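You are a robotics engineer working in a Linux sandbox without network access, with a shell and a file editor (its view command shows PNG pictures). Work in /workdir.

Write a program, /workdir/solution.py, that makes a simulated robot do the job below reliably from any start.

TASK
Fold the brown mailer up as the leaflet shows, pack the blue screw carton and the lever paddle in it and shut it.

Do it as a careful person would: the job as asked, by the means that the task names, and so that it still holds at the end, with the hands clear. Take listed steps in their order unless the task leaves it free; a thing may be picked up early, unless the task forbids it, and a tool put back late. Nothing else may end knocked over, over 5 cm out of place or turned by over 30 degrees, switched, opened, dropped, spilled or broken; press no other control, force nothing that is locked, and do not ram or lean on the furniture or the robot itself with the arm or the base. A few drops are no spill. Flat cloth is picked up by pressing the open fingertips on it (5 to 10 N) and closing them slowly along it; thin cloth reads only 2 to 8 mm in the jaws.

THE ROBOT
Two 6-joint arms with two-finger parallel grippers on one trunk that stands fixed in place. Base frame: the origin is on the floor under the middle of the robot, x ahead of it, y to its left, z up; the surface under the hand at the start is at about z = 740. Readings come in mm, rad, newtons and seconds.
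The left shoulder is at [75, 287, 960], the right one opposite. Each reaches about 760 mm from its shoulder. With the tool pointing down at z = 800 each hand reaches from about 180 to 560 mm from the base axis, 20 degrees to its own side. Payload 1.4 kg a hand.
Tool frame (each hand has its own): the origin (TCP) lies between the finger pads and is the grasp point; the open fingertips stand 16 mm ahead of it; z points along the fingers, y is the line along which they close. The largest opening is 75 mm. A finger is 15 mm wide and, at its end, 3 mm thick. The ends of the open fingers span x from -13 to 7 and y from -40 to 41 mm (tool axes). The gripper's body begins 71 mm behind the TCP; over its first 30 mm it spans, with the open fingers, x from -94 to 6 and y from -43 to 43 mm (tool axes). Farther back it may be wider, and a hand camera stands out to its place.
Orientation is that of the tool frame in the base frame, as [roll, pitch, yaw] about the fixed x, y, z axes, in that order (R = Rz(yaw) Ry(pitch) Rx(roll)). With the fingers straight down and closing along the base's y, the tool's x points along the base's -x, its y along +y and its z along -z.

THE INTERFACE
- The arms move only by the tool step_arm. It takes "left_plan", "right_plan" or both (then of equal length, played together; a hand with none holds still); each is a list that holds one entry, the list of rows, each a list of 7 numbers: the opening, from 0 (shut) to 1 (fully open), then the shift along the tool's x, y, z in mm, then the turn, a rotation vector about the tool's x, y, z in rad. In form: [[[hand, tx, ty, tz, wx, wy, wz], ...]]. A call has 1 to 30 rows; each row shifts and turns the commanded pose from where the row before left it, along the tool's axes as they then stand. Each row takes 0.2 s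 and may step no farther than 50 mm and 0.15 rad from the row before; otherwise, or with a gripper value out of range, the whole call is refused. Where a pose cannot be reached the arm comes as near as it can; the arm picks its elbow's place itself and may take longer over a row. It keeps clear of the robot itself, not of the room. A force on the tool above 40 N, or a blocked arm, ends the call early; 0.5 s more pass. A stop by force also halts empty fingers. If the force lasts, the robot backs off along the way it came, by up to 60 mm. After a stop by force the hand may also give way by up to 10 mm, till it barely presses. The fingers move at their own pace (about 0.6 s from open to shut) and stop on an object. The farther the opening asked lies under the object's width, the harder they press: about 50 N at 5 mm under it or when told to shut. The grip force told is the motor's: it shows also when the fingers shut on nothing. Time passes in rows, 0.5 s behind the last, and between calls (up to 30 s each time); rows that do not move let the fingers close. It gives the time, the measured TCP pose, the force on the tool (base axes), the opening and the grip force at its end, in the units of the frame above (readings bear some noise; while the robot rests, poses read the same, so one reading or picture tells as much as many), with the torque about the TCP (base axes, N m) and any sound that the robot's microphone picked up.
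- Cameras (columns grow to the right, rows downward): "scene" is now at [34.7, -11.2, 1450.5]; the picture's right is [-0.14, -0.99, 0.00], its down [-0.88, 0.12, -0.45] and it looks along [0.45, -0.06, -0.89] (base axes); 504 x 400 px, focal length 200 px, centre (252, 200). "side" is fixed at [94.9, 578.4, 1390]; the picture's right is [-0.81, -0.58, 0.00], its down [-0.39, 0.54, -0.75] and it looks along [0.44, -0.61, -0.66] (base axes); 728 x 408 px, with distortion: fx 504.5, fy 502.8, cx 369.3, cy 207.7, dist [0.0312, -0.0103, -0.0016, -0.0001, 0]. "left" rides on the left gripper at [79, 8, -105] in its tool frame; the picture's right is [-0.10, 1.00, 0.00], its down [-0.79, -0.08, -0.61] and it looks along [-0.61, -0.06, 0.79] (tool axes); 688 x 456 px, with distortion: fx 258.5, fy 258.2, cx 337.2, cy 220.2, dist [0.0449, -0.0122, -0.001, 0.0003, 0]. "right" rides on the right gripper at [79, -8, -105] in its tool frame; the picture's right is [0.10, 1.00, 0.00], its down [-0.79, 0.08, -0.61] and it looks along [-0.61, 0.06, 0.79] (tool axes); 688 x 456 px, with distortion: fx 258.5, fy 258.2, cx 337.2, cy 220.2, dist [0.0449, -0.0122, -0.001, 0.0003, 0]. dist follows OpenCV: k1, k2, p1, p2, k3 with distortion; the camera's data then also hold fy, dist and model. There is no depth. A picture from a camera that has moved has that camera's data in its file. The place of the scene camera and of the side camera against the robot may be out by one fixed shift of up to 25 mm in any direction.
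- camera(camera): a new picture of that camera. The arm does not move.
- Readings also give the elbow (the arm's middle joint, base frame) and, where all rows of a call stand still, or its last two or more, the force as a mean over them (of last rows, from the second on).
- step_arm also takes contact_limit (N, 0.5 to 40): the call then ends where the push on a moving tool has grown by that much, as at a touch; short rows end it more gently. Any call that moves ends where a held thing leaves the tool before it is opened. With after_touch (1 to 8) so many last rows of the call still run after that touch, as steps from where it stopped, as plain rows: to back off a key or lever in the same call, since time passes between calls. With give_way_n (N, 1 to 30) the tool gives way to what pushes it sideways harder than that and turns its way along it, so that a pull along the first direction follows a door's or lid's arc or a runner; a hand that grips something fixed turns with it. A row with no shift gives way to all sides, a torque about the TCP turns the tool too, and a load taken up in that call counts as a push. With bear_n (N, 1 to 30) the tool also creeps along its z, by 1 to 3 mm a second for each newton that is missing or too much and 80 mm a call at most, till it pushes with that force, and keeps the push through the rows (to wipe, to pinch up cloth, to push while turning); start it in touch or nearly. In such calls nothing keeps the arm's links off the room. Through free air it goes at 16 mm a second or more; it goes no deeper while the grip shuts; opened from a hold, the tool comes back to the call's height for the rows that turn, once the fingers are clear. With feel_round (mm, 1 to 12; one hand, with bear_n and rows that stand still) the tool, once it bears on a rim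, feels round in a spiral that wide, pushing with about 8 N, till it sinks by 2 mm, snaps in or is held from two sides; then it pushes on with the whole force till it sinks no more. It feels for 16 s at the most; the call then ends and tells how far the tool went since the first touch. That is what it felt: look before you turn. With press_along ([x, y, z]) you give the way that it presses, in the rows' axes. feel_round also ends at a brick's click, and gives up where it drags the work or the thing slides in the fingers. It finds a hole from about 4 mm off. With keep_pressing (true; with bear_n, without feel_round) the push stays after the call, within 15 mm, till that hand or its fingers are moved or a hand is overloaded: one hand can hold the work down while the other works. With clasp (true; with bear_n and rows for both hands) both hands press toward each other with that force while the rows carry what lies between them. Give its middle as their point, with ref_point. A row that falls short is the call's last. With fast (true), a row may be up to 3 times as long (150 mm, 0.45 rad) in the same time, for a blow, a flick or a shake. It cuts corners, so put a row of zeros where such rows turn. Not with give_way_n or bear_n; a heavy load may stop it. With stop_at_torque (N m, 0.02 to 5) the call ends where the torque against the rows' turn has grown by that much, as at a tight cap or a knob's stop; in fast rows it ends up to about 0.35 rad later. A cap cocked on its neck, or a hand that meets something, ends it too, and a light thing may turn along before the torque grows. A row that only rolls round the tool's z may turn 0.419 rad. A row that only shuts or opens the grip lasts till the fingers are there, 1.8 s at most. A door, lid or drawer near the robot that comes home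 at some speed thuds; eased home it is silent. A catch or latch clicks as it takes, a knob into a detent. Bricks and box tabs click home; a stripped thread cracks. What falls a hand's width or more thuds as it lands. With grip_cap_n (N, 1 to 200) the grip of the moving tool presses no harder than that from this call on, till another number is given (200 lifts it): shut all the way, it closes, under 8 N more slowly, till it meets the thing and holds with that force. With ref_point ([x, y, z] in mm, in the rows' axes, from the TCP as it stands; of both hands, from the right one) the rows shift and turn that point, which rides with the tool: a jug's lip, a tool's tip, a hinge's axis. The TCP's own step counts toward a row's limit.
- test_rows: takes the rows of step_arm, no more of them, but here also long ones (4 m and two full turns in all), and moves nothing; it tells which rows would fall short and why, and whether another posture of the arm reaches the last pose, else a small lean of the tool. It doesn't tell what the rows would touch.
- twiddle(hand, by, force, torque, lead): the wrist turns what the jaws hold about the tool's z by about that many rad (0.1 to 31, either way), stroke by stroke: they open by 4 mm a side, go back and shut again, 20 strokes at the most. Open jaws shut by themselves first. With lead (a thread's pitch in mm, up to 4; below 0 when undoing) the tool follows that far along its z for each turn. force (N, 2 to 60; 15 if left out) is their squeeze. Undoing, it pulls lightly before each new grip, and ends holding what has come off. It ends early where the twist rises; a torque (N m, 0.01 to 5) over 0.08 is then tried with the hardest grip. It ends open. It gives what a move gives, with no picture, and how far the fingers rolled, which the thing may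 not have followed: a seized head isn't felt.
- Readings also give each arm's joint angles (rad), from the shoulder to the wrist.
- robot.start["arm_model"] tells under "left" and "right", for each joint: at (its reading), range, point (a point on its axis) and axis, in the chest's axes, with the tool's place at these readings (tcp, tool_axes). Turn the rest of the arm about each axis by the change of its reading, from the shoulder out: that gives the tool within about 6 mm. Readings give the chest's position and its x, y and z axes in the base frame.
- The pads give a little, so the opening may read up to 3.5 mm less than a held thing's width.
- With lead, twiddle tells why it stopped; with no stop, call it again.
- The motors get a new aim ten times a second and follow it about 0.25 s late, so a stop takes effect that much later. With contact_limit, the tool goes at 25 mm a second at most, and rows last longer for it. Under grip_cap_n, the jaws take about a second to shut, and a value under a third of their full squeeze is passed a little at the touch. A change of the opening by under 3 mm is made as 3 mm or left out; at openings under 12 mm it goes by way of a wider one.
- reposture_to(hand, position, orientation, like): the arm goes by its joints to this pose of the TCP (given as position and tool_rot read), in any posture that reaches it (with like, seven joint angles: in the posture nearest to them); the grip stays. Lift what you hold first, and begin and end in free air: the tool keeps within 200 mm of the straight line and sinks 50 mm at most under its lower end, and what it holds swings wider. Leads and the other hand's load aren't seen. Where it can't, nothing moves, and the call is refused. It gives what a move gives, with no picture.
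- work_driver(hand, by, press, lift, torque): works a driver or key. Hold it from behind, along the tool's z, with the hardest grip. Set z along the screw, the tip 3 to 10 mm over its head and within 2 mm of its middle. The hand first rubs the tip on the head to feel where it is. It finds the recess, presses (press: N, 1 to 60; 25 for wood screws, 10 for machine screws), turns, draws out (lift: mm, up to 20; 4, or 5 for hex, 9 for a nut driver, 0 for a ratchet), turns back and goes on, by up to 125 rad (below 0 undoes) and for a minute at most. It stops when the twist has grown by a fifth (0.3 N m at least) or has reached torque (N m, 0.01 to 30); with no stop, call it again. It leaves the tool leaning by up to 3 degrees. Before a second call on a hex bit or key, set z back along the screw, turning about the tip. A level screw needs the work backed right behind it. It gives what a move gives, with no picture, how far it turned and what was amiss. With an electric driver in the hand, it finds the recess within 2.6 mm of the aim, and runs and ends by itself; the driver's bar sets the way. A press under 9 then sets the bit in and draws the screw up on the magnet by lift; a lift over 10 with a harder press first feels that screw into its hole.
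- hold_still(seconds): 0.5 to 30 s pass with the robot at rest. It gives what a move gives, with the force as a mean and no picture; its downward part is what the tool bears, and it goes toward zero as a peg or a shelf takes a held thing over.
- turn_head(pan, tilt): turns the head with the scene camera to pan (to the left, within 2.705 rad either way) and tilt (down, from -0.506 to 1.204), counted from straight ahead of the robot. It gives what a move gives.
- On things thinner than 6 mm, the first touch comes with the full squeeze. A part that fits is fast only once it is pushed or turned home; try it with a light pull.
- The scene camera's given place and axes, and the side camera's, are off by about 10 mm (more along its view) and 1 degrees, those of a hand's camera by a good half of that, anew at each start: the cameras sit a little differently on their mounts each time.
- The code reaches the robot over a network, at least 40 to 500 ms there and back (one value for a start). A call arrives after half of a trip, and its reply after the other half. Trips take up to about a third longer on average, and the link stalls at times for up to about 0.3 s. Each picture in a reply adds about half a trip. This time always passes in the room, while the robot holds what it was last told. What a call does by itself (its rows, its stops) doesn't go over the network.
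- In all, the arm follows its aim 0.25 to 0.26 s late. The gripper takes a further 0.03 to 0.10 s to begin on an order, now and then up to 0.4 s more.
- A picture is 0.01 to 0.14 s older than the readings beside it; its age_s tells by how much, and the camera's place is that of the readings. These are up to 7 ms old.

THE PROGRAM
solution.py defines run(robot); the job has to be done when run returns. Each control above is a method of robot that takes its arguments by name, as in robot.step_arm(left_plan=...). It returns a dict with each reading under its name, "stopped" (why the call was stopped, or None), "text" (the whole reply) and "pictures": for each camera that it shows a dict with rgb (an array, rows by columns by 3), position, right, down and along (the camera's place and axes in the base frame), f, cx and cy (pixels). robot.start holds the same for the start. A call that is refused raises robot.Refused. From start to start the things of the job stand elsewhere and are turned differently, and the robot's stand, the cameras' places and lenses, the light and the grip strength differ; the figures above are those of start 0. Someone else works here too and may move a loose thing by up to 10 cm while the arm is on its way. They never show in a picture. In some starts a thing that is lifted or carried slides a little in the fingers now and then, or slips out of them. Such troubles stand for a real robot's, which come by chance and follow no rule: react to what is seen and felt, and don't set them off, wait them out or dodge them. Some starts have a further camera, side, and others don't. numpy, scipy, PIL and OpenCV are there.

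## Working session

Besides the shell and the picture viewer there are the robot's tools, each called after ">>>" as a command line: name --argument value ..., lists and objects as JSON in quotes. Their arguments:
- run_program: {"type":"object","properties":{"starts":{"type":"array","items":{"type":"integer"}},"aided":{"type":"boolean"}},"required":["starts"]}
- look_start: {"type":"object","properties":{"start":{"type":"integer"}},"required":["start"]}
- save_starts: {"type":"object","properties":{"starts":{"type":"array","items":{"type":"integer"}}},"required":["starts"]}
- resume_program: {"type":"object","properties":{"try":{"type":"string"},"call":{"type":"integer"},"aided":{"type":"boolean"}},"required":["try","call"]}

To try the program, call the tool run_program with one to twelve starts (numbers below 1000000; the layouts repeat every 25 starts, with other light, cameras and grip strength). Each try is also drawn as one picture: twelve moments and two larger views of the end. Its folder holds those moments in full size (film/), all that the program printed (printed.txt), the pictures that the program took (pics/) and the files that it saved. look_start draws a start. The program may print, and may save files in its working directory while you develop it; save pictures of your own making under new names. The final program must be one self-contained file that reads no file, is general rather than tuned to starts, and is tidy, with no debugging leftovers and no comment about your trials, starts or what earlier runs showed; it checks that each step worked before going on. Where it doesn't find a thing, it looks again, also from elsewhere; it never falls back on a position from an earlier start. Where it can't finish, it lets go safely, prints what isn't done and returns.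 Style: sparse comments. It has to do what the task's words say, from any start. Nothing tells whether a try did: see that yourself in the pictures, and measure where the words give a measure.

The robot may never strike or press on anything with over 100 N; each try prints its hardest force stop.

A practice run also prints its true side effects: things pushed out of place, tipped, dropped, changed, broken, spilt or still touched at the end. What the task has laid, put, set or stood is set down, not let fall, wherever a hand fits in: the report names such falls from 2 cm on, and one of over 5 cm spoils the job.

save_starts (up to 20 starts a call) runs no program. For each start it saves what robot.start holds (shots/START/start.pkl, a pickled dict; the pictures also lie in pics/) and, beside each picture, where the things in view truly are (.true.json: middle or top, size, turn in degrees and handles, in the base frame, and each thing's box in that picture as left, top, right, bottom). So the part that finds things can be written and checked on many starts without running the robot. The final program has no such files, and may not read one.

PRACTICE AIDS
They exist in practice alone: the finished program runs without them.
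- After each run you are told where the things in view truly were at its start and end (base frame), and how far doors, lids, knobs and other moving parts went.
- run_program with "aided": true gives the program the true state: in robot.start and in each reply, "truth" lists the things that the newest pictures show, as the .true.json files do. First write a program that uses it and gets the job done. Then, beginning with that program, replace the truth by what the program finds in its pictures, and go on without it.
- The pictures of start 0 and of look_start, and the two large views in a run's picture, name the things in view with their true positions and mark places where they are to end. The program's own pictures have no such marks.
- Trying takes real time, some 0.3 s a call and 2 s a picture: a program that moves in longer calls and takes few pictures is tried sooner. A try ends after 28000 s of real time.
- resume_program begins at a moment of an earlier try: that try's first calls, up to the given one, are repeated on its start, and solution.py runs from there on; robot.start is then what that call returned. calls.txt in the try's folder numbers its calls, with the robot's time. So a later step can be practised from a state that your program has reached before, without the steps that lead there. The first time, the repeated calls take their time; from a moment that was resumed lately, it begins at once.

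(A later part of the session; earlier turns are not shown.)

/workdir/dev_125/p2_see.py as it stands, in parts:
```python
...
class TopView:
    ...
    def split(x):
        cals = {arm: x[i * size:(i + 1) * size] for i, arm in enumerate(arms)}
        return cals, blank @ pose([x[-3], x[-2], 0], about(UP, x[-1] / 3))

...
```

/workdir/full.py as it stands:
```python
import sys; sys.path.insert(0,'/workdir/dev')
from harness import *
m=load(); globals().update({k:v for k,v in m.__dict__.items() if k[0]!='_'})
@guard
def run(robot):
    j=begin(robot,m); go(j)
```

```bash
cd /workdir; ls runs/125_start137 runs/125_start137/film | tr '\n' ' '; echo; grep -n "reposture" runs/125_start137/calls.txt | tr '\n' ';'; ls runs/125_start137/pics | grep png | tail -32 | tr '\n' ' '; cat > strip.py <<'E'
"""strip.py RUN_DIR FROM TO : the head's pictures in this range"""
import sys,glob,cv2,numpy as np
ims=[]
for f in sorted(glob.glob(f'/workdir/runs/{sys.argv[1]}/pics/*_scene.png')):
    n=int(f.split('/')[-1][:3])
    if not int(sys.argv[2])<=n<=int(sys.argv[3]): continue
    im=cv2.imread(f)[140:260,150:330]; im=cv2.resize(im,None,fx=2.5,fy=2.5,interpolation=cv2.INTER_CUBIC)
    im=(255*(im/255.)**0.7).astype(np.uint8); cv2.putText(im,str(n),(5,22),0,0.7,(0,255,255),2); ims.append(im)
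ims=ims[:12]; ims+=[ims[0]*0]*(-len(ims)%3)
cv2.imwrite('/workdir/v/strip.jpg',np.vstack([np.hstack(ims[i:i+3]) for i in range(0,len(ims),3)]))
E
```

```text
runs/125_start137: calls.txt film film.png pics printed.txt solution.py  runs/125_start137/film: 00_0s.png 01_72s.png 02_130s.png 03_170s.png 04_289s.png 05_397s.png 06_490s.png 07_598s.png 08_724s.png 09_775s.png 10_849s.png 11_907s.png 
295:295 620.3 s reposture_to;339:339 697.5 s reposture_to;360:360 743.1 s reposture_to;362:362 745.0 s reposture_to;364:364 746.8 s reposture_to;113_scene.png 115_scene.png 135_scene.png 145_scene.png 147_scene.png 168_scene.png 186_scene.png 209_scene.png 219_scene.png 227_scene.png 237_scene.png 249_scene.png 257_scene.png 266_scene.png 279_scene.png 288_scene.png 303_scene.png 313_scene.png 320_scene.png 346_scene.png 354_scene.png 356_scene.png 371_scene.png 386_scene.png 394_scene.png 407_scene.png 414_scene.png 425_scene.png 433_scene.png 444_scene.png 452_scene.png 463_scene.png 
```

```bash
cd /workdir; python strip.py 125_start137 346 463
```

```text
(no output)
```

View /workdir/v/strip.jpg

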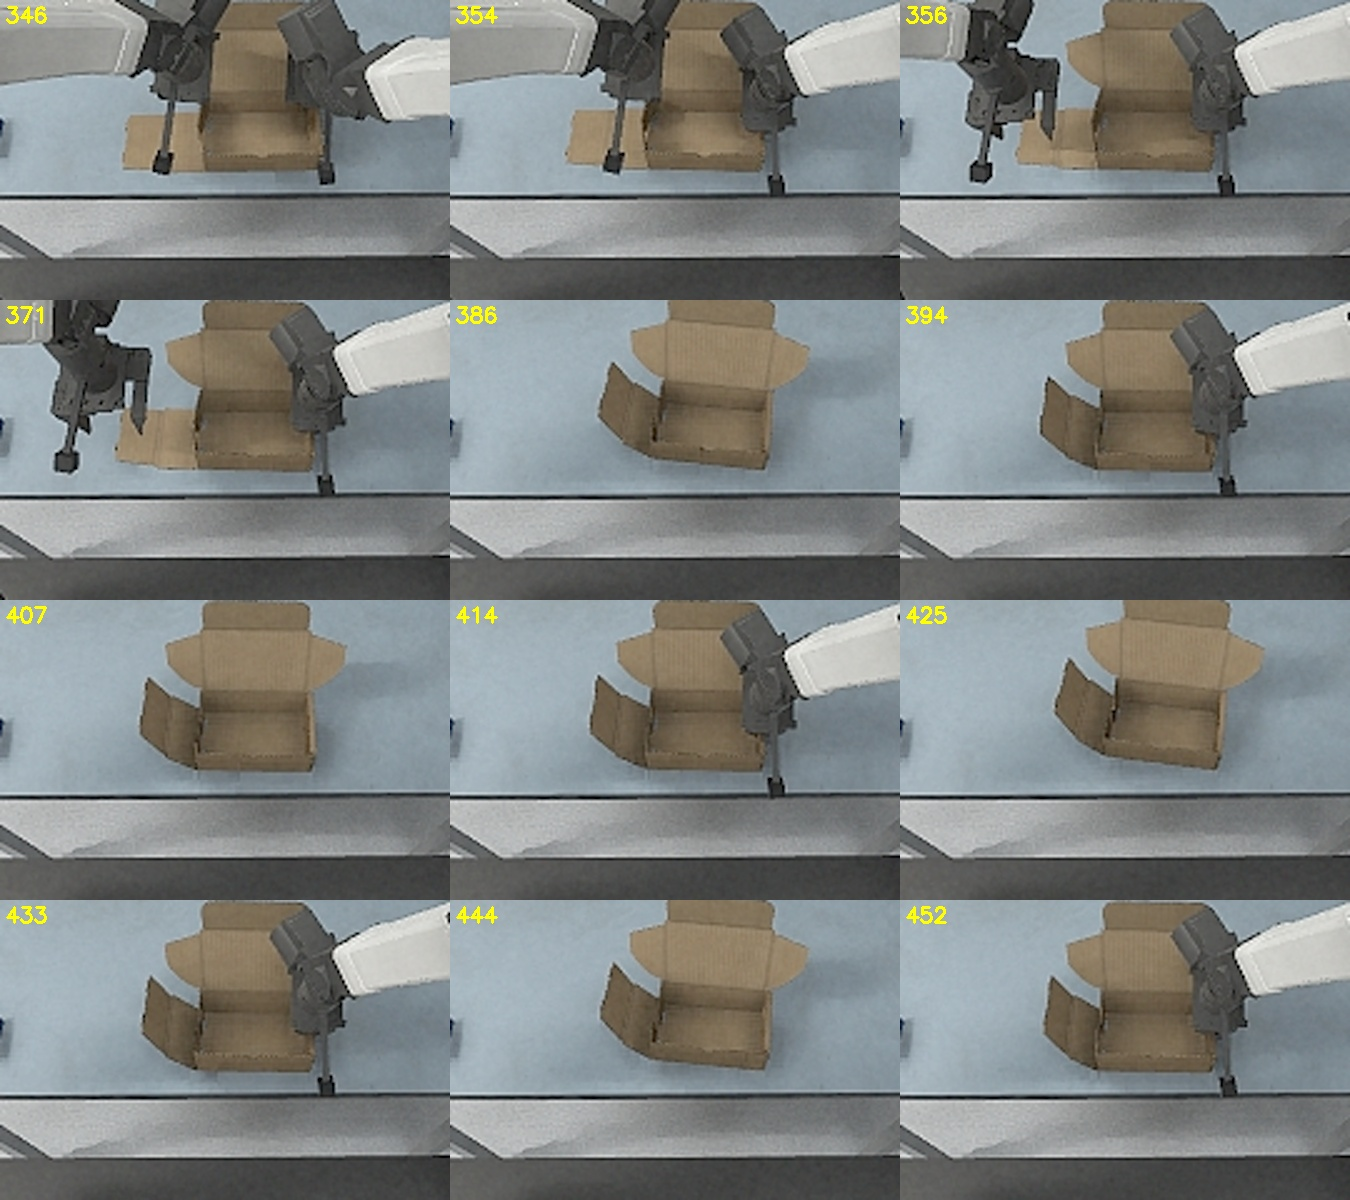

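```bash
cd /workdir; sed -n 316,392p runs/125_start137/calls.txt | awk '{printf "%s@%s:%s ", $1,$2,substr($4,1,4)}'; echo; cat runs/125_start137/pics/371_scene.json | head -c 600
```

```text
316@657.8:step 317@658.9:step 318@659.1:came 319@662.0:step 320@662.2:came 321@665.1:step 322@666.2:step 323@667.4:step 324@668.5:step 325@670.1:step 326@671.2:step 327@672.4:step 328@673.9:step 329@676.1:step 330@678.5:step 331@680.5:step 332@683.3:step 333@685.7:step 334@687.9:step 335@688.0:came 336@691.6:step 337@693.8:step 338@696.5:step 339@697.5:repo 340@698.6:step 341@699.7:step 342@700.8:step 343@707.2:step 344@709.5:step 345@711.7:step 346@714.2:step 347@716.4:step 348@719.9:step 349@723.3:step 350@723.5:came 351@728.0:step 352@729.7:step 353@732.4:step 354@734.3:step 355@735.4:step 356@736.6:step 357@737.7:step 358@737.9:came 359@742.1:step 360@743.1:repo 361@744.0:step 362@745.0:repo 363@745.9:step 364@746.8:repo 365@749.0:step 366@751.1:step 367@753.7:step 368@755.8:step 369@758.8:step 370@762.2:step 371@762.4:came 372@766.7:step 373@768.4:step 374@771.0:step 375@772.1:step 376@773.2:step 377@774.4:step 378@774.6:came 379@778.6:step 380@780.7:step 381@787.5:step 382@788.4:step 383@790.8:step 384@793.0:step 385@795.5:step 386@797.7:step 387@801.2:step 388@804.4:step 389@804.6:came 390@808.6:step 391@810.3:step 392@813.0:step 
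{"position": [34.9, 0.0, 1450.4], "right": [-0.0008, -1.0, 0.0], "down": [-0.8913, 0.0007, -0.4534], "along": [0.4534, -0.0004, -0.8913], "f": 189.1, "cx": 252.0, "cy": 200.0, "age_s": 0.025}
```

```bash
cd /workdir; cp full.py solution.py; grep -h "over |" runs/123_*/log.txt | cut -c1-150
```

```text
#284 over | box -0 -1 0 | Rbe=90 Rfe=90 Rinner=57 Router=90 Rwall top=26 | tip -21 32 70 off -6 2 6 F -2 1 6 o52 g1
#338 over | box 0 -1 -1 | Lbe=90 Lfe=90 Linner=44 Louter=90 Lwall top=36 | tip -21 -31 69 off -6 -1 5 F -8 -9 -7 o52 g0
#292 over | box -0 1 1 | Rbe=90 Rfe=90 Rinner=46 Router=90 Rwall top=32 | tip -19 34 72 off -5 4 8 F -4 1 4 o52 g1
#334 over | box 2 2 -0 | Lbe=90 Lfe=90 Linner=41 Louter=90 Lwall top=45 | tip -20 -30 67 off -6 -0 3 F -7 -7 -5 o52 g1
#284 over | box -1 -2 0 | Rbe=90 Rfe=90 Rinner=35 Router=90 Rwall top=47 | tip -20 33 69 off -6 3 5 F -8 8 -6 o53 g0
#334 over | box 0 -1 -0 | Lbe=90 Lfe=90 Linner=37 Louter=90 Lwall top=46 | tip -21 -32 68 off -7 -2 4 F -8 -8 -5 o52 g0
#287 over | box -0 -1 1 | Rbe=90 Rfe=90 Rinner=60 Router=90 Rwall top=22 | tip -20 30 71 off -5 -0 7 F -6 6 5 o51 g0
#332 over | box 2 1 -0 | Lbe=90 Lfe=90 Linner=56 Louter=90 Lwall top=27 Rwall top=85 | tip -20 -29 69 off -6 1 5 F -7 -10 -9 o51 g1
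#280 over | box 0 0 0 | Rbe=90 Rfe=90 Rinner=64 Router=90 Rwall top=19 | tip -19 30 69 off -4 0 5 F -3 1 5 o52 g0
#323 over | box 1 0 -1 | back=87 Lbe=90 Lfe=90 Linner=61 Louter=90 Lwall top=22 | tip -20 -33 70 off -6 -3 6 F -6 -7 -7 o52 g0
#328 over | box -0 -0 1 | Rbe=90 Rfe=90 Rinner=57 Router=90 Rwall top=25 | tip -21 32 71 off -7 2 7 F -3 1 9 o52 g0
#372 over | box 3 3 -2 | back=87 Lbe=91 Lfe=90 Linner=62 Louter=90 Lwall top=26 | tip -19 -27 65 off -4 3 1 F -10 -10 -7 o52 g1
#284 over | box -1 1 1 | Rbe=90 Rfe=90 Rinner=57 Router=90 Rwall top=23 | tip -19 33 71 off -5 3 7 F -4 3 7 o52 g1
#343 over | box -0 0 -1 | Lbe=90 Lfe=90 Linner=42 Louter=90 Lwall top=37 | tip -20 -32 69 off -6 -2 5 F -7 -8 -5 o52 g0
#271 over | box 0 1 1 | Lbe=88 Rbe=90 Rfe=90 Rinner=40 Router=90 Rwall top=42 | tip -19 31 68 off -4 1 4 F -8 8 -7 o52 g0
#324 over | box 2 2 0 | Lbe=90 Lfe=90 Linner=40 Louter=90 Lwall top=48 | tip -21 -29 67 off -7 1 3 F -8 -11 -8 o53 g1
#303 over | box -1 0 1 | Rbe=90 Rfe=90 Rinner=46 Router=90 Rwall top=43 | tip -20 26 65 off -5 -4 1 F -3 5 5 o52 g0
#344 over | box 2 -1 -0 | Lbe=90 Lfe=90 Linner=47 Louter=90 Lwall top=38 | tip -23 -31 68 off -8 -1 4 F -8 -9 -5 o52 g0
#322 over | box 0 -1 1 | Rbe=90 Rfe=90 Rinner=33 Router=90 Rwall top=46 | tip -20 34 70 off -6 4 6 F -4 2 7 o52 g1
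#451 over | box 2 -1 -0 | Lfe=90 Linner=42 Louter=90 Lwall top=43 | tip -18 -29 67 off -4 1 3 F -3 -2 4 o52 g0
#291 over | box -1 -1 0 | Rbe=90 Rfe=90 Rinner=61 Router=90 Rwall top=21 | tip -19 33 72 off -4 3 8 F -4 2 6 o52 g0
#339 over | box 1 1 -1 | Lbe=90 Lfe=90 Linner=39 Louter=90 Lwall top=45 Rwall top=87 | tip -19 -29 67 off -5 1 3 F -7 -9 -7 o53 g0
#275 over | box -1 2 1 | Rfe=90 Rinner=32 Router=90 Rwall top=46 | tip -19 32 71 off -5 2 7 F -2 4 3 o52 g0
#352 over | box 1 1 -1 | Lbe=90 Lfe=90 Linner=40 Louter=90 Lwall top=41 | tip -19 -34 70 off -4 -4 6 F -10 -7 -4 o52 g0
```

>>> run_program --starts '[137]' --aided true

```text
start 137: the program ran to its end; ended at 993 s after 491 calls; force stops 1, the hardest at 40 N; side effects: none; picture: runs/126_start137/film.png
truly, at the start (base frame, mm): brown mailer middle [435.0, 82.0, 741.0], turned -103.0 degrees; blue screw carton middle [395.0, 345.0, 750.0], turned -47.0 degrees; brown mailer inside top [439.0, 81.0, 743.0], turned -103.0 degrees; lever paddle middle [666.0, -160.0, 748.0], turned -92.0 degrees; brown mailer left front ear middle [376.0, 214.0, 741.0], turned to -0.0 degrees (shut 90.0, open 0.0); brown mailer left wall top middle [472.0, 239.0, 741.0], turned to 0.0 degrees (shut 90.0, open 0.0); brown mailer left outer wall middle [464.0, 204.0, 741.0], turned to -0.0 degrees (shut 90.0, open 0.0); brown mailer left inner wall middle [480.0, 274.0, 741.0], turned to 0.0 degrees (shut 90.0, open 0.0); brown mailer front wall middle [348.0, 102.0, 741.0], turned to 0.0 degrees (shut 90.0, open 0.0); brown mailer left back ear middle [547.0, 173.0, 741.0], turned to 0.0 degrees (shut 90.0, open 0.0); brown mailer back wall middle [522.0, 61.0, 741.0], turned to -0.0 degrees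 (shut 90.0, open 0.0); brown mailer right front ear middle [323.0, -10.0, 741.0], turned to -0.0 degrees (shut 90.0, open 0.0); brown mailer left lid wing middle [631.0, 144.0, 741.0], turned to 0.0 degrees (shut 90.0, open 0.0); brown mailer right outer wall middle [406.0, -41.0, 741.0], turned to -0.0 degrees (shut 90.0, open 0.0); brown mailer lid middle [607.0, 41.0, 741.0], turned to -0.0 degrees (shut 90.0, open 0.0); brown mailer right back ear middle [494.0, -50.0, 741.0], turned to 0.0 degrees (shut 90.0, open 0.0)
truly, at the end (base frame, mm): brown mailer middle [410.0, -27.0, 741.0], turned -98.0 degrees; blue screw carton middle [395.0, 451.0, 750.0], turned -1.0 degrees; brown mailer inside top [414.0, -27.0, 743.0], turned -98.0 degrees; lever paddle middle [409.0, -457.0, 748.0], turned 177.0 degrees; brown mailer left inner wall middle [429.0, 121.0, 827.0], turned to 19.9 degrees (shut 90.0, open 0.0); brown mailer right lid wing middle [477.0, -143.0, 856.0], turned to 0.1 degrees (shut 90.0, open 0.0); brown mailer right wall top middle [398.0, -116.0, 807.0], turned to 81.7 degrees (shut 90.0, open 0.0); brown mailer left wall top middle [428.0, 109.0, 794.0], turned to 1.3 degrees (shut 90.0, open 0.0); brown mailer right front ear middle [366.0, -112.0, 773.0], turned to 89.5 degrees (shut 90.0, open 0.0); brown mailer right outer wall middle [397.0, -119.0, 774.0], turned to 89.6 degrees (shut 90.0, open 0.0); brown mailer right inner wall middle [398.0, -112.0, 776.0], turned to 97.6 degrees (shut 90.0, open 0.0); brown mailer right back ear middle [430.0, -120.0, 773.0], turned to 89.5 degrees (shut 90.0, open 0.0); brown mailer left outer wall middle [425.0, 86.0, 767.0], turned to 50.2 degrees (shut 90.0, open 0.0); brown mailer left front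 ear middle [390.0, 69.0, 773.0], turned to 85.2 degrees (shut 90.0, open 0.0)
truly, parts that move: brown mailer left front ear turns from 90 (shut) to 0 (open) degrees: -0 at the start, -60 to 150.8 on the way, 85.2 at the end; brown mailer left wall top turns from 90 (shut) to 0 (open) degrees: 0 at the start, -0.6 to 12.8 on the way, 1.3 at the end; brown mailer left outer wall turns from 90 (shut) to 0 (open) degrees: -0 at the start, -0.6 to 90.5 on the way, 50.2 at the end; brown mailer left inner wall turns from 90 (shut) to 0 (open) degrees: 0 at the start, 0 to 44.4 on the way, 19.9 at the end; brown mailer front wall turns from 90 (shut) to 0 (open) degrees: 0 at the start, 0 to 157.4 on the way, 88.4 at the end; brown mailer left back ear turns from 90 (shut) to 0 (open) degrees: 0 at the start, -40.5 to 172 on the way, 91.7 at the end; brown mailer back wall turns from 90 (shut) to 0 (open) degrees: -0 at the start, -0 to 150.2 on the way, 88.2 at the end; brown mailer right front ear turns from 90 (shut) to 0 (open) degrees: -0 at the start, -66.2 to 152.6 on the way, 89.5 at the end
Trouble while trying to roll the left side: the side flap does not bend over
Trouble while trying to roll the left side: the side flap does not bend over
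Trouble while trying to roll the left side: the side flap does not bend over
Trouble while trying to roll the left side: the side flap does not bend over
Trouble while trying to roll the left side: the side flap does not bend over
```

```bash
cd /workdir && cp solution_125.py solution.py && ls runs | tail -5 && grep -n "calibration" runs/126_start137/log.txt | head; grep -n "STEP 10" -A90 runs/126_start137/log.txt | cut -c1-260
```

```text
125_start136
125_start137
125_start138
125_start139
126_start137
4:calibration [17.8  2.7  8.3 10.2 14.8  1.7 -8.6 20.6 28.1 42.1 11.6  3.7  6.  -0.3  7.1  3.  10.1  4.   4.7  4.9  1.2] [ 2.1 -0.  -0.5 -5.9 -0.9 -3.4 -4.3  6.2 -0.4 -2.1 -9.1 25.7  3.6  4.   3.9 -7.  -8.7 12.7  2.8  1.3  0.6]
139:STEP 10
140-== roll the right side call 253 t 534.4
141-#262 obs err [-0.3  0.8] 0.6 moved [2. 3.] 0.1 share 75  | back=62
142-lift 14 25
143-plant right [ 3.3 -9.2 -5.1]
144-squeeze -2.5 69.8
145-#271 stroke | box 0 -1 -1 | Rinner=31 | tip 26 4 22 off -5 4 3 F -12 5 -28 o68 g11
146-squeeze -2.5 67.5
147-#274 stroke | box 0 -1 -1 | Rinner=42 Rwall top=3 | tip 25 3 22 off -4 3 3 F -11 4 -28 o66 g6
148-#277 obs err [-0.5  0.8] 0.6 moved [-0.1 -0. ] -0.0 share 77 Rinner:16/16 | Rinner=16
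149-#281 pinched ear | box -2 -1 -1 |  | tip -90 41 37 off -0 -5 -7 F 5 9 -1 o3 g15
150-#282 righted | box 1 -11 2 | back=92 Lbe=86 | tip -92 7 32 off -2 -17 2 F -2 -4 -6 o3 g15
151-#287 obs err [0.  0.7] 0.1 moved [  1. -10.] 2.5 share 78 back:94/92 | 
152-#290 pinched ear | box -0 -1 -0 | Rfe=88 | tip 91 -31 33 off 1 -0 -3 F 4 -2 -6 o3 g14
153-#291 righted | box 1 1 1 | front=92 | tip 93 -26 31 off 3 -2 1 F -8 17 -5 o3 g14
154-#294 obs err [-0.3  0.4] 0.1 moved [0.7 1.7] 1.1 share 58  | Rfe=81
155-#298 over | box 0 -0 -0 | Rbe=90 Rfe=90 Rinner=48 Router=90 Rwall top=33 | tip -18 35 67 off -3 5 3 F -7 6 -4 o52 g0
156-#299 in | box 0 1 1 | Rinner=91 Rwall top=36 | tip -18 42 33 off -2 9 8 F -8 5 -11 o49 g0
157-#300 press 12 3 0 -21 lean -21 | box 0 1 1 | Rinner=95 Rwall top=40 | tip -21 39 22 off -2 -1 -6 F -6 6 -12 o49 g0
158-#301 press 18 8 0 -18 lean -19 | box 0 1 1 | Rinner=71 Rwall top=66 | tip -22 38 18 off -3 -2 -2 F -15 7 -25 o49 g1
159-#302 press 20 12 0 -15 lean -16 | box 0 1 1 | Rwall top=68 | tip -21 38 17 off -0 -1 0 F -22 11 -28 o50 g4
160-  [ 303 STOPPED stopped in row 2 (right hand): the force on the tool passed its limit  forces before [0.3, 0.5, 17.4] [-11.9, -21.4, 29.7] after [-1.2, 2.0, 4.7] [-1.2, -0.1, 3.8] ]
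161-#308 press 20 12 0 -14 lean -15 | box -1 2 1 |  | tip -21 42 21 off 1 3 6 F -19 12 -25 o50 g3
162-#311 pinched side wall | box 0 -7 -0 tilt 1 | back=86 front=86 Lbe=92 Rinner=111 | tip 92 27 22 off 2 -4 -5 F 10 -6 7 o9 g57
163-#312 press 8 0 0 None lean 0 | box 0 -7 -0 |  | tip -2 26 19 off -1 -1 0 F 1 3 -16 o9 g6
164-#313 press 16 2 2 None lean 0 | box 1 -8 -0 | Rinner=107 Rwall top=73 | tip -1 24 13 off 1 -2 -4 F 3 0 -20 o9 g6
165-  [ 314 heard : click, click ]
166-#314 press 23 5 3 None lean 1 | box 1 -8 -0 | Rinner=99 Rwall top=81 | tip 0 21 8 off 2 -3 -2 F -1 3 -31 o9 g5
167-#315 press 23 5 3 None lean 1 | box 1 -8 -0 |  | tip -0 20 6 off -0 -1 -0 F -0 1 -31 o9 g5
168-#319 obs err [-2.3  0.1] -0.0 moved [ 8.  -6.4] 1.9 share 61  | back=88 Lbe=75 Rinner=97
169-END 10@658 83 97 90
170-STEP 11
171-== roll the left side call 319 t 658.0
172-#322 pinched side wall | box 0 1 -1 | front=88 Rwall top=83 | tip 92 -2 28 off 2 -2 -2 F -3 1 -6 o9 g33
173-#323 slid | box 2 4 -2 |  | tip 94 1 30 off 4 1 0 F -3 -1 -7 o9 g33
174-#327 obs err [-1.2  0.5] 0.4 moved [1.7 2.4] -1.3 share 60  | 
175-#329 obs err [-1.   0.8] 0.3 moved [0.2 0.2] -0.1 share 78  | 
176-lift 14 25
177-plant left [-3.1 -1.4 -2.9]
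178-squeeze -2.5 69.8
179-#338 stroke | box 1 -1 -0 | Linner=22 Lwall top=13 | tip 24 -8 19 off -7 -8 0 F -10 -5 -26 o68 g9
180-squeeze -2.5 69.8
181-#341 stroke | box 1 -1 -0 | Lbe=80 Linner=32 Lwall top=8 | tip 24 -9 20 off -6 -9 -0 F -15 -7 -26 o66 g9
182-#344 obs err [-1.   0.5] 0.2 moved [-0.  -0.3] -0.0 share 79 Linner:6/10 | Linner=10
183-#346 obs err [-0.9  0.7] 0.3 moved [0.2 0.2] 0.0 share 77  | 
184-lift 14 25
185-plant left [-3.6 -7.2 -2.6]
186-plant left [ 5.3 18.6 -2.7]
187-plant left [ -5.2 -15.5  -5.6]
188-squeeze -2.5 71.8
189-#371 stroke | box 2 -1 -0 | back=84 Lbe=77 Linner=44 Lwall top=2 | tip 29 -9 21 off -3 -9 0 F -15 -7 -26 o60 g5
190-#374 obs err [-1.6  0.7] 0.1 moved [0.3 0.1] -0.2 share 80 Linner:11/14 | back=87 Linner=14
191-#376 obs err [-1.6  0.8] 0.1 moved [-0.   0.1] 0.0 share 77  | 
192-lift 14 25
193-plant left [-4.4 -0.2 -3.5]
194-plant left [ 4.7  8.  -1.6]
195-plant left [-0.  -4.3 -4.3]
196-squeeze -4.2 73.7
197-#401 stroke | box 1 -1 -0 | Lbe=82 Linner=42 | tip 24 -8 20 off -8 -8 -1 F -10 -5 -25 o63 g8
198-#404 obs err [-0.8  0.6] 0.1 moved [-0.1 -0.3] -0.0 share 79 Linner:15/19 | Linner=19
199-#408 over | box 18 13 -6 | Lbe=90 Lfe=90 Lwing=-3 Louter=90 lid=-24 | tip 7 -38 64 off 22 -8 -0 F -12 -2 8 o52 g0
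200-FAILED roll the left side the side flap does not bend over
201-#415 obs err [-0.8  0.7] 0.4 moved [17.6 13.7] -5.7 share 83 tuck flap:29/22 lid:-31/-24 Linner:103/20 Lbe:94/90 Lwall top:76/1 Lfe:82/85 Louter:45/48 | Lfe=85 Louter=48
202-== roll the left side call 415 t 814.4
203-#418 pinched side wall | box 1 1 -1 tilt 1 |  | tip 92 -2 28 off 3 -2 -2 F -2 4 -7 o9 g36
204-#419 slid | box 3 -0 -2 |  | tip 93 -4 28 off 3 -4 -2 F -3 3 -7 o9 g35
205-#423 obs err [-1.1  0.9] 0.4 moved [1.8 0.8] -1.3 share 67  | 
206-#427 over | box 20 15 -7 | Lbe=93 Lfe=91 Louter=90 Lwall top=11 | tip 3 -43 70 off 18 -13 6 F -11 -2 6 o52 g0
207-FAILED roll the left side the side flap does not bend over
208-#434 obs err [-0.7  0.4] -0.1 moved [18.1 13. ] -5.5 share 82 tuck flap:30/22 lid:-31/-24 Linner:104/20 Lbe:96/92 Lwall top:74/1 Lfe:82/85 Louter:47/50 | Lfe=85 Louter=50
209-== roll the left side call 434 t 858.4
210-#437 pinched side wall | box -2 0 -1 |  | tip 90 -2 27 off 1 -2 -3 F -3 2 -6 o9 g36
211-#438 slid | box 2 1 -2 |  | tip 91 -4 29 off 2 -4 -1 F -3 4 -7 o9 g35
212-#442 obs err [-1.7  0.9] 0.3 moved [0.2 0.8] -1.4 share 68  | 
213-#446 over | box 20 14 -6 | Lfe=90 Louter=90 | tip 3 -43 70 off 17 -13 6 F -12 -3 8 o52 g0
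214-FAILED roll the left side the side flap does not bend over
215-#453 obs err [-0.6  0.4] 0.2 moved [18.8 13.1] -5.1 share 95 tuck flap:29/22 lid:-30/-24 Linner:27/20 Lbe:98/92 Lwall top:-2/1 Lfe:82/85 Louter:49/50 | Lfe=85 Louter=50
216-== roll the left side call 453 t 903.2
217-#456 pinched side wall | box 0 3 -2 tilt 1 |  | tip 93 -1 30 off 3 -1 -0 F -2 3 -8 o9 g37
218-#457 slid | box 3 1 -2 |  | tip 93 -3 30 off 3 -3 0 F -2 1 -9 o9 g37
219-#461 obs err [-0.3  0.3] 0.3 moved [2.5 1.2] -1.5 share 78  | 
220-#465 over | box 19 14 -7 | Lfe=92 Louter=90 | tip 3 -42 72 off 18 -12 8 F -13 -4 4 o52 g0
221-FAILED roll the left side the side flap does not bend over
222-#472 obs err [-0.7  0.7] -0.0 moved [17.4 12. ] -5.3 share 94 tuck flap:29/22 lid:-29/-24 Linner:28/20 Lbe:92/92 Lwall top:-4/1 Lfe:82/85 Louter:49/50 | Lfe=85 Louter=50
223-== roll the left side call 472 t 947.6
224-#475 pinched side wall | box 1 0 -1 tilt 1 |  | tip 93 -0 30 off 3 -0 -0 F -3 4 -7 o9 g35
225-#476 slid | box 4 1 -2 |  | tip 94 -0 30 off 4 -0 -0 F -2 -1 -7 o9 g36
226-#480 obs err [-1.6  1. ] 0.5 moved [2.3 1.9] -1.2 share 79  | 
227-#484 over | box 20 15 -7 | Lfe=91 Louter=90 | tip 3 -42 70 off 17 -12 6 F -12 -1 7 o52 g0
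228-FAILED roll the left side the side flap does not bend over
229-#491 obs err [-1.   0.3] 0.6 moved [19.2 14.9] -5.9 share 94 tuck flap:28/22 lid:-29/-23 Linner:29/20 Lbe:97/92 Lwall top:-4/1 Lfe:82/85 Louter:48/50 | Lfe=85 Louter=50
```

```bash
cd /workdir && grep -n "class Sides" -B2 -A230 dev/p5_job.py
```

```text
221-# ---------------------------------------------------------------- ears and side walls
222-
223:class Sides(Walls):
224-    def steady(self, arm):
225-        """One hand pins the floor on its own side, clear of walls and lid."""
226-        s = -arm.side
227-        T = self.slant([s * 30, -19, 4], s * 60, 28, s * 22)
228-        self.travel({arm: [raised(arm.goal, max(0, TABLE + 110 - arm.goal[2, 3])), raised(T, 110)]}, grips={arm: [0]})
229-        self.hold(arm, T)
230-
231-    def fold_ear(self, arm, s):
232-        """Swings a back ear flat against its wall; s is 1 on the right."""
233-        x, z = np.array([s, 0, 0]), np.array([0, -1, 0])
234-        crease = self.box @ pose([s * 90, HALF_DEPTH, CARD / 2], about([1, 0, 0], -BACK_SAG) @ np.c_[x, np.cross(z, x), z])
235-        for k, (retreat, path) in enumerate(EAR_PATHS):
236-            stations = [(s * height, angle, radius) for height, angle, radius, *_ in path]
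237-            poses = [arm.eased(pose(apply(crease, about([0, -1, 0], angle) @ [radius, along, 0]),
238-                                    self.slant([0, 0, 0], s * azimuth, lean, s * heading)[:3, :3]))
239-                     for (along, angle, radius), (*_, azimuth, lean, heading) in zip(stations, path)]
240-            turns = [T[:3, :3] for T in poses]
241-            outside = pose(poses[0][:3, 3] + self.box[:3, :3] @ [s * 50, 0, 0], turns[0])
242-            if k == 0:
243-                self.travel({arm: arm.above(outside, 85)}, grips={arm: [0]})
244-            self.move({arm: [arm.above(outside, 40), poses[0]]}, step=22)
245-            dbg('start', arm, crease)
246-            self.sweep(arm, crease, stations, turns, 0.8, step=9, rest=2)
247-            dbg('end', arm, crease)
248-            if retreat:
249-                back = [(along, angle, radius + 6) for along, angle, radius in stations[:-retreat - 1:-1]]
250-                self.sweep(arm, crease, back, turns[:-retreat - 1:-1], 0, step=20, rest=0)
251-            self.follow({arm: [arm.tip() @ pose([0, 0, -d]) for d in (12, 35, 65)]}, rest=0)
252-        dbg('back', arm, crease)
253-
254-    def turn_ear(self, arm, s):
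255-        """Takes a front ear between the nearly shut jaws, turns it in beyond square and leaves it square."""
256-        def fork(angle, radius, pitch, aside=0, height=41, sag=6):
257-            wall = self.box @ pose([s * 90, -HALF_DEPTH, CARD / 2], about([1, 0, 0], sag) @ about(UP, 90 - s * (90 - angle)))
258-            return wall @ pose([radius, s * aside, height], facing(0, pitch))
259-
260-        start = fork(12, 24, -16, -24, sag=2)
261-        self.travel({arm: raised(start, 55)}, grips={arm: [0.72]})
262-        self.move({arm: start}, step=18, free=False, exact=3)
263-        dbg('start', arm, None)
264-        path = [fork(12, r, -16, aside, sag=3) for r, aside in ((27, -21), (30, -17), (33, -12), (35, -7), (36, -4))]
265-        self.follow({arm: path}, grips={arm: [0.6, 0.45, 0.3, 0.16, 0.06]}, rest=2)
266-        dbg('caught', arm, None)
267-        pitch = lambda angle: np.interp(angle, (12, 60, 110, 158), (-16, 4, 18, 24))
268-        self.follow({arm: [fork(a, 36 + a / 27, pitch(a)) for a in np.linspace(12, 163, 21)]}, rest=2)
269-        dbg('turned', arm, None)
270-        self.follow({arm: [fork(a, 40, 22, sag=sag) for a, sag in zip(np.linspace(148, 96, 6), np.linspace(6, 0, 6))]})
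271-        try:
272-            self.pinch(arm, 14, "front ear")
273-        except Failed:  # it may stand square beside the jaws
274-            self.rise(arm)
275-            self.right_wall(arm, -1, 6)
276-        self.follow({arm: [arm.tip()]}, grips={arm: [0.3]})
277-        self.rise(arm, height=70)
278-
279-    def right_wall(self, arm, f, sag):
280-        """Takes the front or back wall by the ear on this hand's side and turns it upright."""
281-        s = -arm.side
282-        hinge = self.box @ pose([0, f * HALF_DEPTH, CARD / 2])
283-        grip = inv(hinge) @ self.at(s * 90, f * 27, 33, 0, 24 + 6 * f)
284-        path = [hinge @ pose(R=about([1, 0, 0], -f * a)) @ grip for a in np.linspace(sag, -6, 3 + int(sag / 5))]
285-        self.travel({arm: raised(path[0], 55)}, grips={arm: [0.45]})
286-        self.move({arm: path[0]}, step=18, free=False)
287-        self.pinch(arm, 14, "ear")
288-        self.follow({arm: path[1:]}, push={arm: self.box[:3, :3] @ [0, -1.5 * f, -3]}, rest=2)
289-        dbg('righted', arm, None)
290-
291-    def lift_side(self, arm):
292-        """Bends the side flap's end up, so that a finger gets under it."""
293-        s = -arm.side
294-        inner, enough = ("inner", s), 11
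295-        for tops in ((28, 30), (30,), (30,), ()):
296-            if self.angles.get(inner, 0) > enough:
297-                return
298-            if not tops:
299-                raise Failed("the side flap stays flat")
300-            held = self.lift(arm, Fork(arm, self.hinge(inner, -30 * s), s, 14), 65.3, tops)
301-            self.slack.add(inner)
302-            self.angles[inner], enough = 12, 9 if held else 11
303-            self.observe({inner: 12})
304-
305-    def lay_side(self, arm):
306-        """Presses the side flap's end down again where it stands too steep for a finger to lift the flap by it."""
307-        s = -arm.side
308-        outer, rim, inner = (self.angles.get((name, s), 0) for name in ("outer", "rim", "inner"))
309-        if outer < 15 and rim + inner > 36:
310-            fork = Fork(arm, self.hinge(("outer", s)), s)
311-            start = fork(45, 48, 0, 0, 20)
312-            self.travel({arm: raised(start, 50)}, grips={arm: [0]})
313-            self.move({arm: [start, fork(98, 38, 0, 0, 20), fork(112, 16, 0, 0, 20), fork(114, 1, 0, 0, 20)]}, step=9, free=False)
314-            self.bear(arm, 8)
315-            self.release(arm, 85)
316-
317-    def roll_side(self, arm):
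318-        """Stands the outer wall up and turns the inner wall over it into the mailer."""
319-        s = -arm.side
320-        self.lay_side(arm)
321-        fork = Fork(arm, self.hinge(("outer", s)), s)
322-        start = fork(*SCOOP[0][:6])
323-        self.travel({arm: raised(start, 85)}, grips={arm: [0]})
324-        self.move({arm: start}, step=15, free=False)
325-        half_rolled = {("outer", s): 60, ("rim", s): 45, ("inner", s): 70}
326-        self.angles.update(half_rolled)
327-        self.slack |= set(half_rolled)
328-        self.trace([fork], SCOOP)
329-        dbg('over', arm, fork.frame)
330-        if apply(inv(fork.frame), arm.tip()[:3, 3])[0] > 2:
331-            raise Failed("the side flap does not bend over")
332-        self.trace([fork], SCOOP[-1:] + CURL, rest=2)
333-        dbg('in', arm, fork.frame)
334-        for load in RIM_LOADS:
335-            self.press_rim(arm, fork, *load)
336-        return fork
337-
338-    def press_rim(self, arm, fork, weight, inward, tips, lean=None, **options):
339-        """Bears on the side wall's rim with the rail behind the fingers, while the fingertips push or roll outward."""
340-        T, outward = arm.tip(), fork.frame[:3, 0]
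341-        R = (T if lean is None else fork(0, 0, lean, 0, 50))[:3, :3]
342-        T = pose(apply(T, RAIL) - R @ RAIL - 2.5 * UP + 0.2 * (tips - inward) * outward, R)
343-        force = -weight * UP - inward * outward
344-        self.follow({arm: [T]}, push={arm: np.r_[force + tips * outward, np.cross(R @ RAIL, force)]}, rest=2, **options)
345-        dbg(f'press {weight} {inward} {tips} {lean} lean {self.lean_of(arm, fork):.0f}', arm, fork.frame)
346-
347-    def lean_of(self, arm, fork):
348-        u, _, z = fork.frame[:3, :3].T @ arm.tip()[:3, 2]
349-        return np.degrees(np.arctan2(u, -z))
350-
351-    def latch(self, arm, fork):
352-        """The jaws draw the tabs over their slots and slacken, and the rim is pressed down until the tabs click."""
353-        s, clicks = -arm.side, self.clicks
354-        for _ in range(5):
355-            u, _, z = apply(inv(fork.frame), arm.tip()[:3, 3])
356-            wide, lean = max(arm.opening, 26), self.lean_of(arm, fork)
357-            self.trace([fork], [(u - wide / 2, z - wide / 2 * np.sin(np.radians(lean)), lean, wide, 49, 33, 0, -8),
358-                                (u - wide / 2, max(z + 5, 21), 0, wide, 47, 33, 0, 0), (-10, max(z + 3, 19), 0, 14, 46, 31, 0, 0)],
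359-                       step=6, grip_cap_n=200)
360-            self.pinch(arm, 200, "side wall", 4, 20)
361-            for load in LATCH_LOADS:
362-                if self.clicks == clicks:
363-                    self.press_rim(arm, fork, *load, grip_cap_n=2)
364-            if self.clicks > clicks:
365-                self.press_rim(arm, fork, *LATCH_LOADS[-1], grip_cap_n=2)
366-                fixed = {"back": 90, "front": 89, ("back ear", s): 90, ("front ear", s): 90, ("outer", s): 89.6, ("rim", s): 86, ("inner", s): 93}
367-                self.angles.update(fixed)
368-                self.slack -= set(fixed)
369-                return
370-        raise Failed("the tabs do not click home")
371-
372-    def slide(self, arm, place):
373-        """Slides the mailer to this place by the part that the hand holds."""
374-        if moved(self.box, place) > 10:
375-            goal = place @ inv(self.box) @ arm.goal
376-            self.move({arm: [raised(arm.goal, 2), raised(goal, 2), goal]}, step=8, free=False, rest=2)
377-            self.box = place
378-            dbg('slid', arm, None)
379-
380-    def clamp_side(self, arm):
381-        """Takes the finished side wall between the jaws and holds the mailer down by it."""
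382-        s = -arm.side
383-        T = self.at(s * 89.5, 0, 30, 0, 24)
384-        self.travel({arm: [raised(arm.goal, max(0, TABLE + 100 - arm.goal[2, 3])), raised(T, 70)]}, grips={arm: [0.5]}, grip_cap_n=200)
385-        self.move({arm: T}, step=18, free=False)
386-        self.pinch(arm, 25, "side wall", 4, 18)
387-        self.slide(arm, self.square())
388-        self.bear(arm, 16)
389-
390-    def fold_ears(self, arm):
391-        s, holder = -arm.side, self.arm_at(-arm.side)
392-        back, front = ("back ear", s), ("front ear", s)
393-        self.steady(holder)
394-        self.observe({"back": 8, "lid": 8})
395-        if self.angles[back] < 50:
396-            self.fold_ear(arm, s)
397-            self.angles[back] = 70
398-            self.observe({"back": 12, back: 35})
399-        if self.angles[front] < 50:
400-            self.turn_ear(arm, s)
401-            self.angles[front] = 82
402-        self.release(holder, 110)
403-        self.park()
404-        self.observe({"back": 12, "lid": 8, back: 20})
405-        return self.angles[back] > 50
406-
407-    def close_right(self):
408-        arm, holder = self.right, self.left
409-        fresh = ("outer", 1) not in self.angles
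410-        if fresh:
411-            self.steady(holder)
412-            self.lift_side(arm)
413-            self.release(holder, 110)
414-        self.right_wall(holder, 1, np.clip(90 - self.angles["back"], 4, 40))
415-        self.jaws({holder: 0}, grip_cap_n=30)
416-        self.bear(holder, 16)
417-        self.angles["back"] = 90
418-        self.observe({"back": 8})
419-        if fresh:
420-            self.right_wall(arm, -1, 6)
421-            self.let_go(arm)
422-            self.observe()
423-        fork = self.roll_side(arm)
424-        self.unhand(holder, 0.25)  # a back wall that leans in keeps the rim up
425-        self.latch(arm, fork)
426-        self.let_go(arm, 0.55, 90)
427-        self.rise(holder, 90)
428-        self.observe()
429-        return True
430-
431-    def close_left(self):
432-        arm, holder = self.left, self.right
433-        self.clamp_side(holder)
434-        self.observe()
435-        self.lift_side(arm)
436-        self.latch(arm, self.roll_side(arm))
437-        self.let_go(arm, 0.55, 90)
438-        self.let_go(holder, 0.55, 90)
439-        self.park()
440-        self.observe({"lid": 10, "tuck": 10})
441-        return True
442-
443-
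444-BACK_SAG = 14  # degrees by which the back wall leans outward
445-
446-# For each stroke at a back ear: how many stations to go back by, then stations of the fingertip's height, angle and radius
447-# with the azimuth, lean and heading of the fingers.
448-EAR_PATHS = [
449-    (0, [(15, -66, 64, 95, 44, -10), (15, -46, 36, 95, 44, -10), (17, -12, 28, 95, 46, -12), (22, 32, 25, 88, 50, -18),
450-         (27, 76, 26, 78, 53, -24)]),
451-    (4, [(28, 6, 56, 88, 50, 88), (28, 22, 33, 88, 50, 88), (28, 60, 26, 85, 50, 85), (26, 90, 26, 75, 50, 80),
452-         (22, 118, 26, 60, 50, 75), (18, 140, 27, 50, 48, 75), (15, 158, 29, 42, 46, 68)]),
453-]
```

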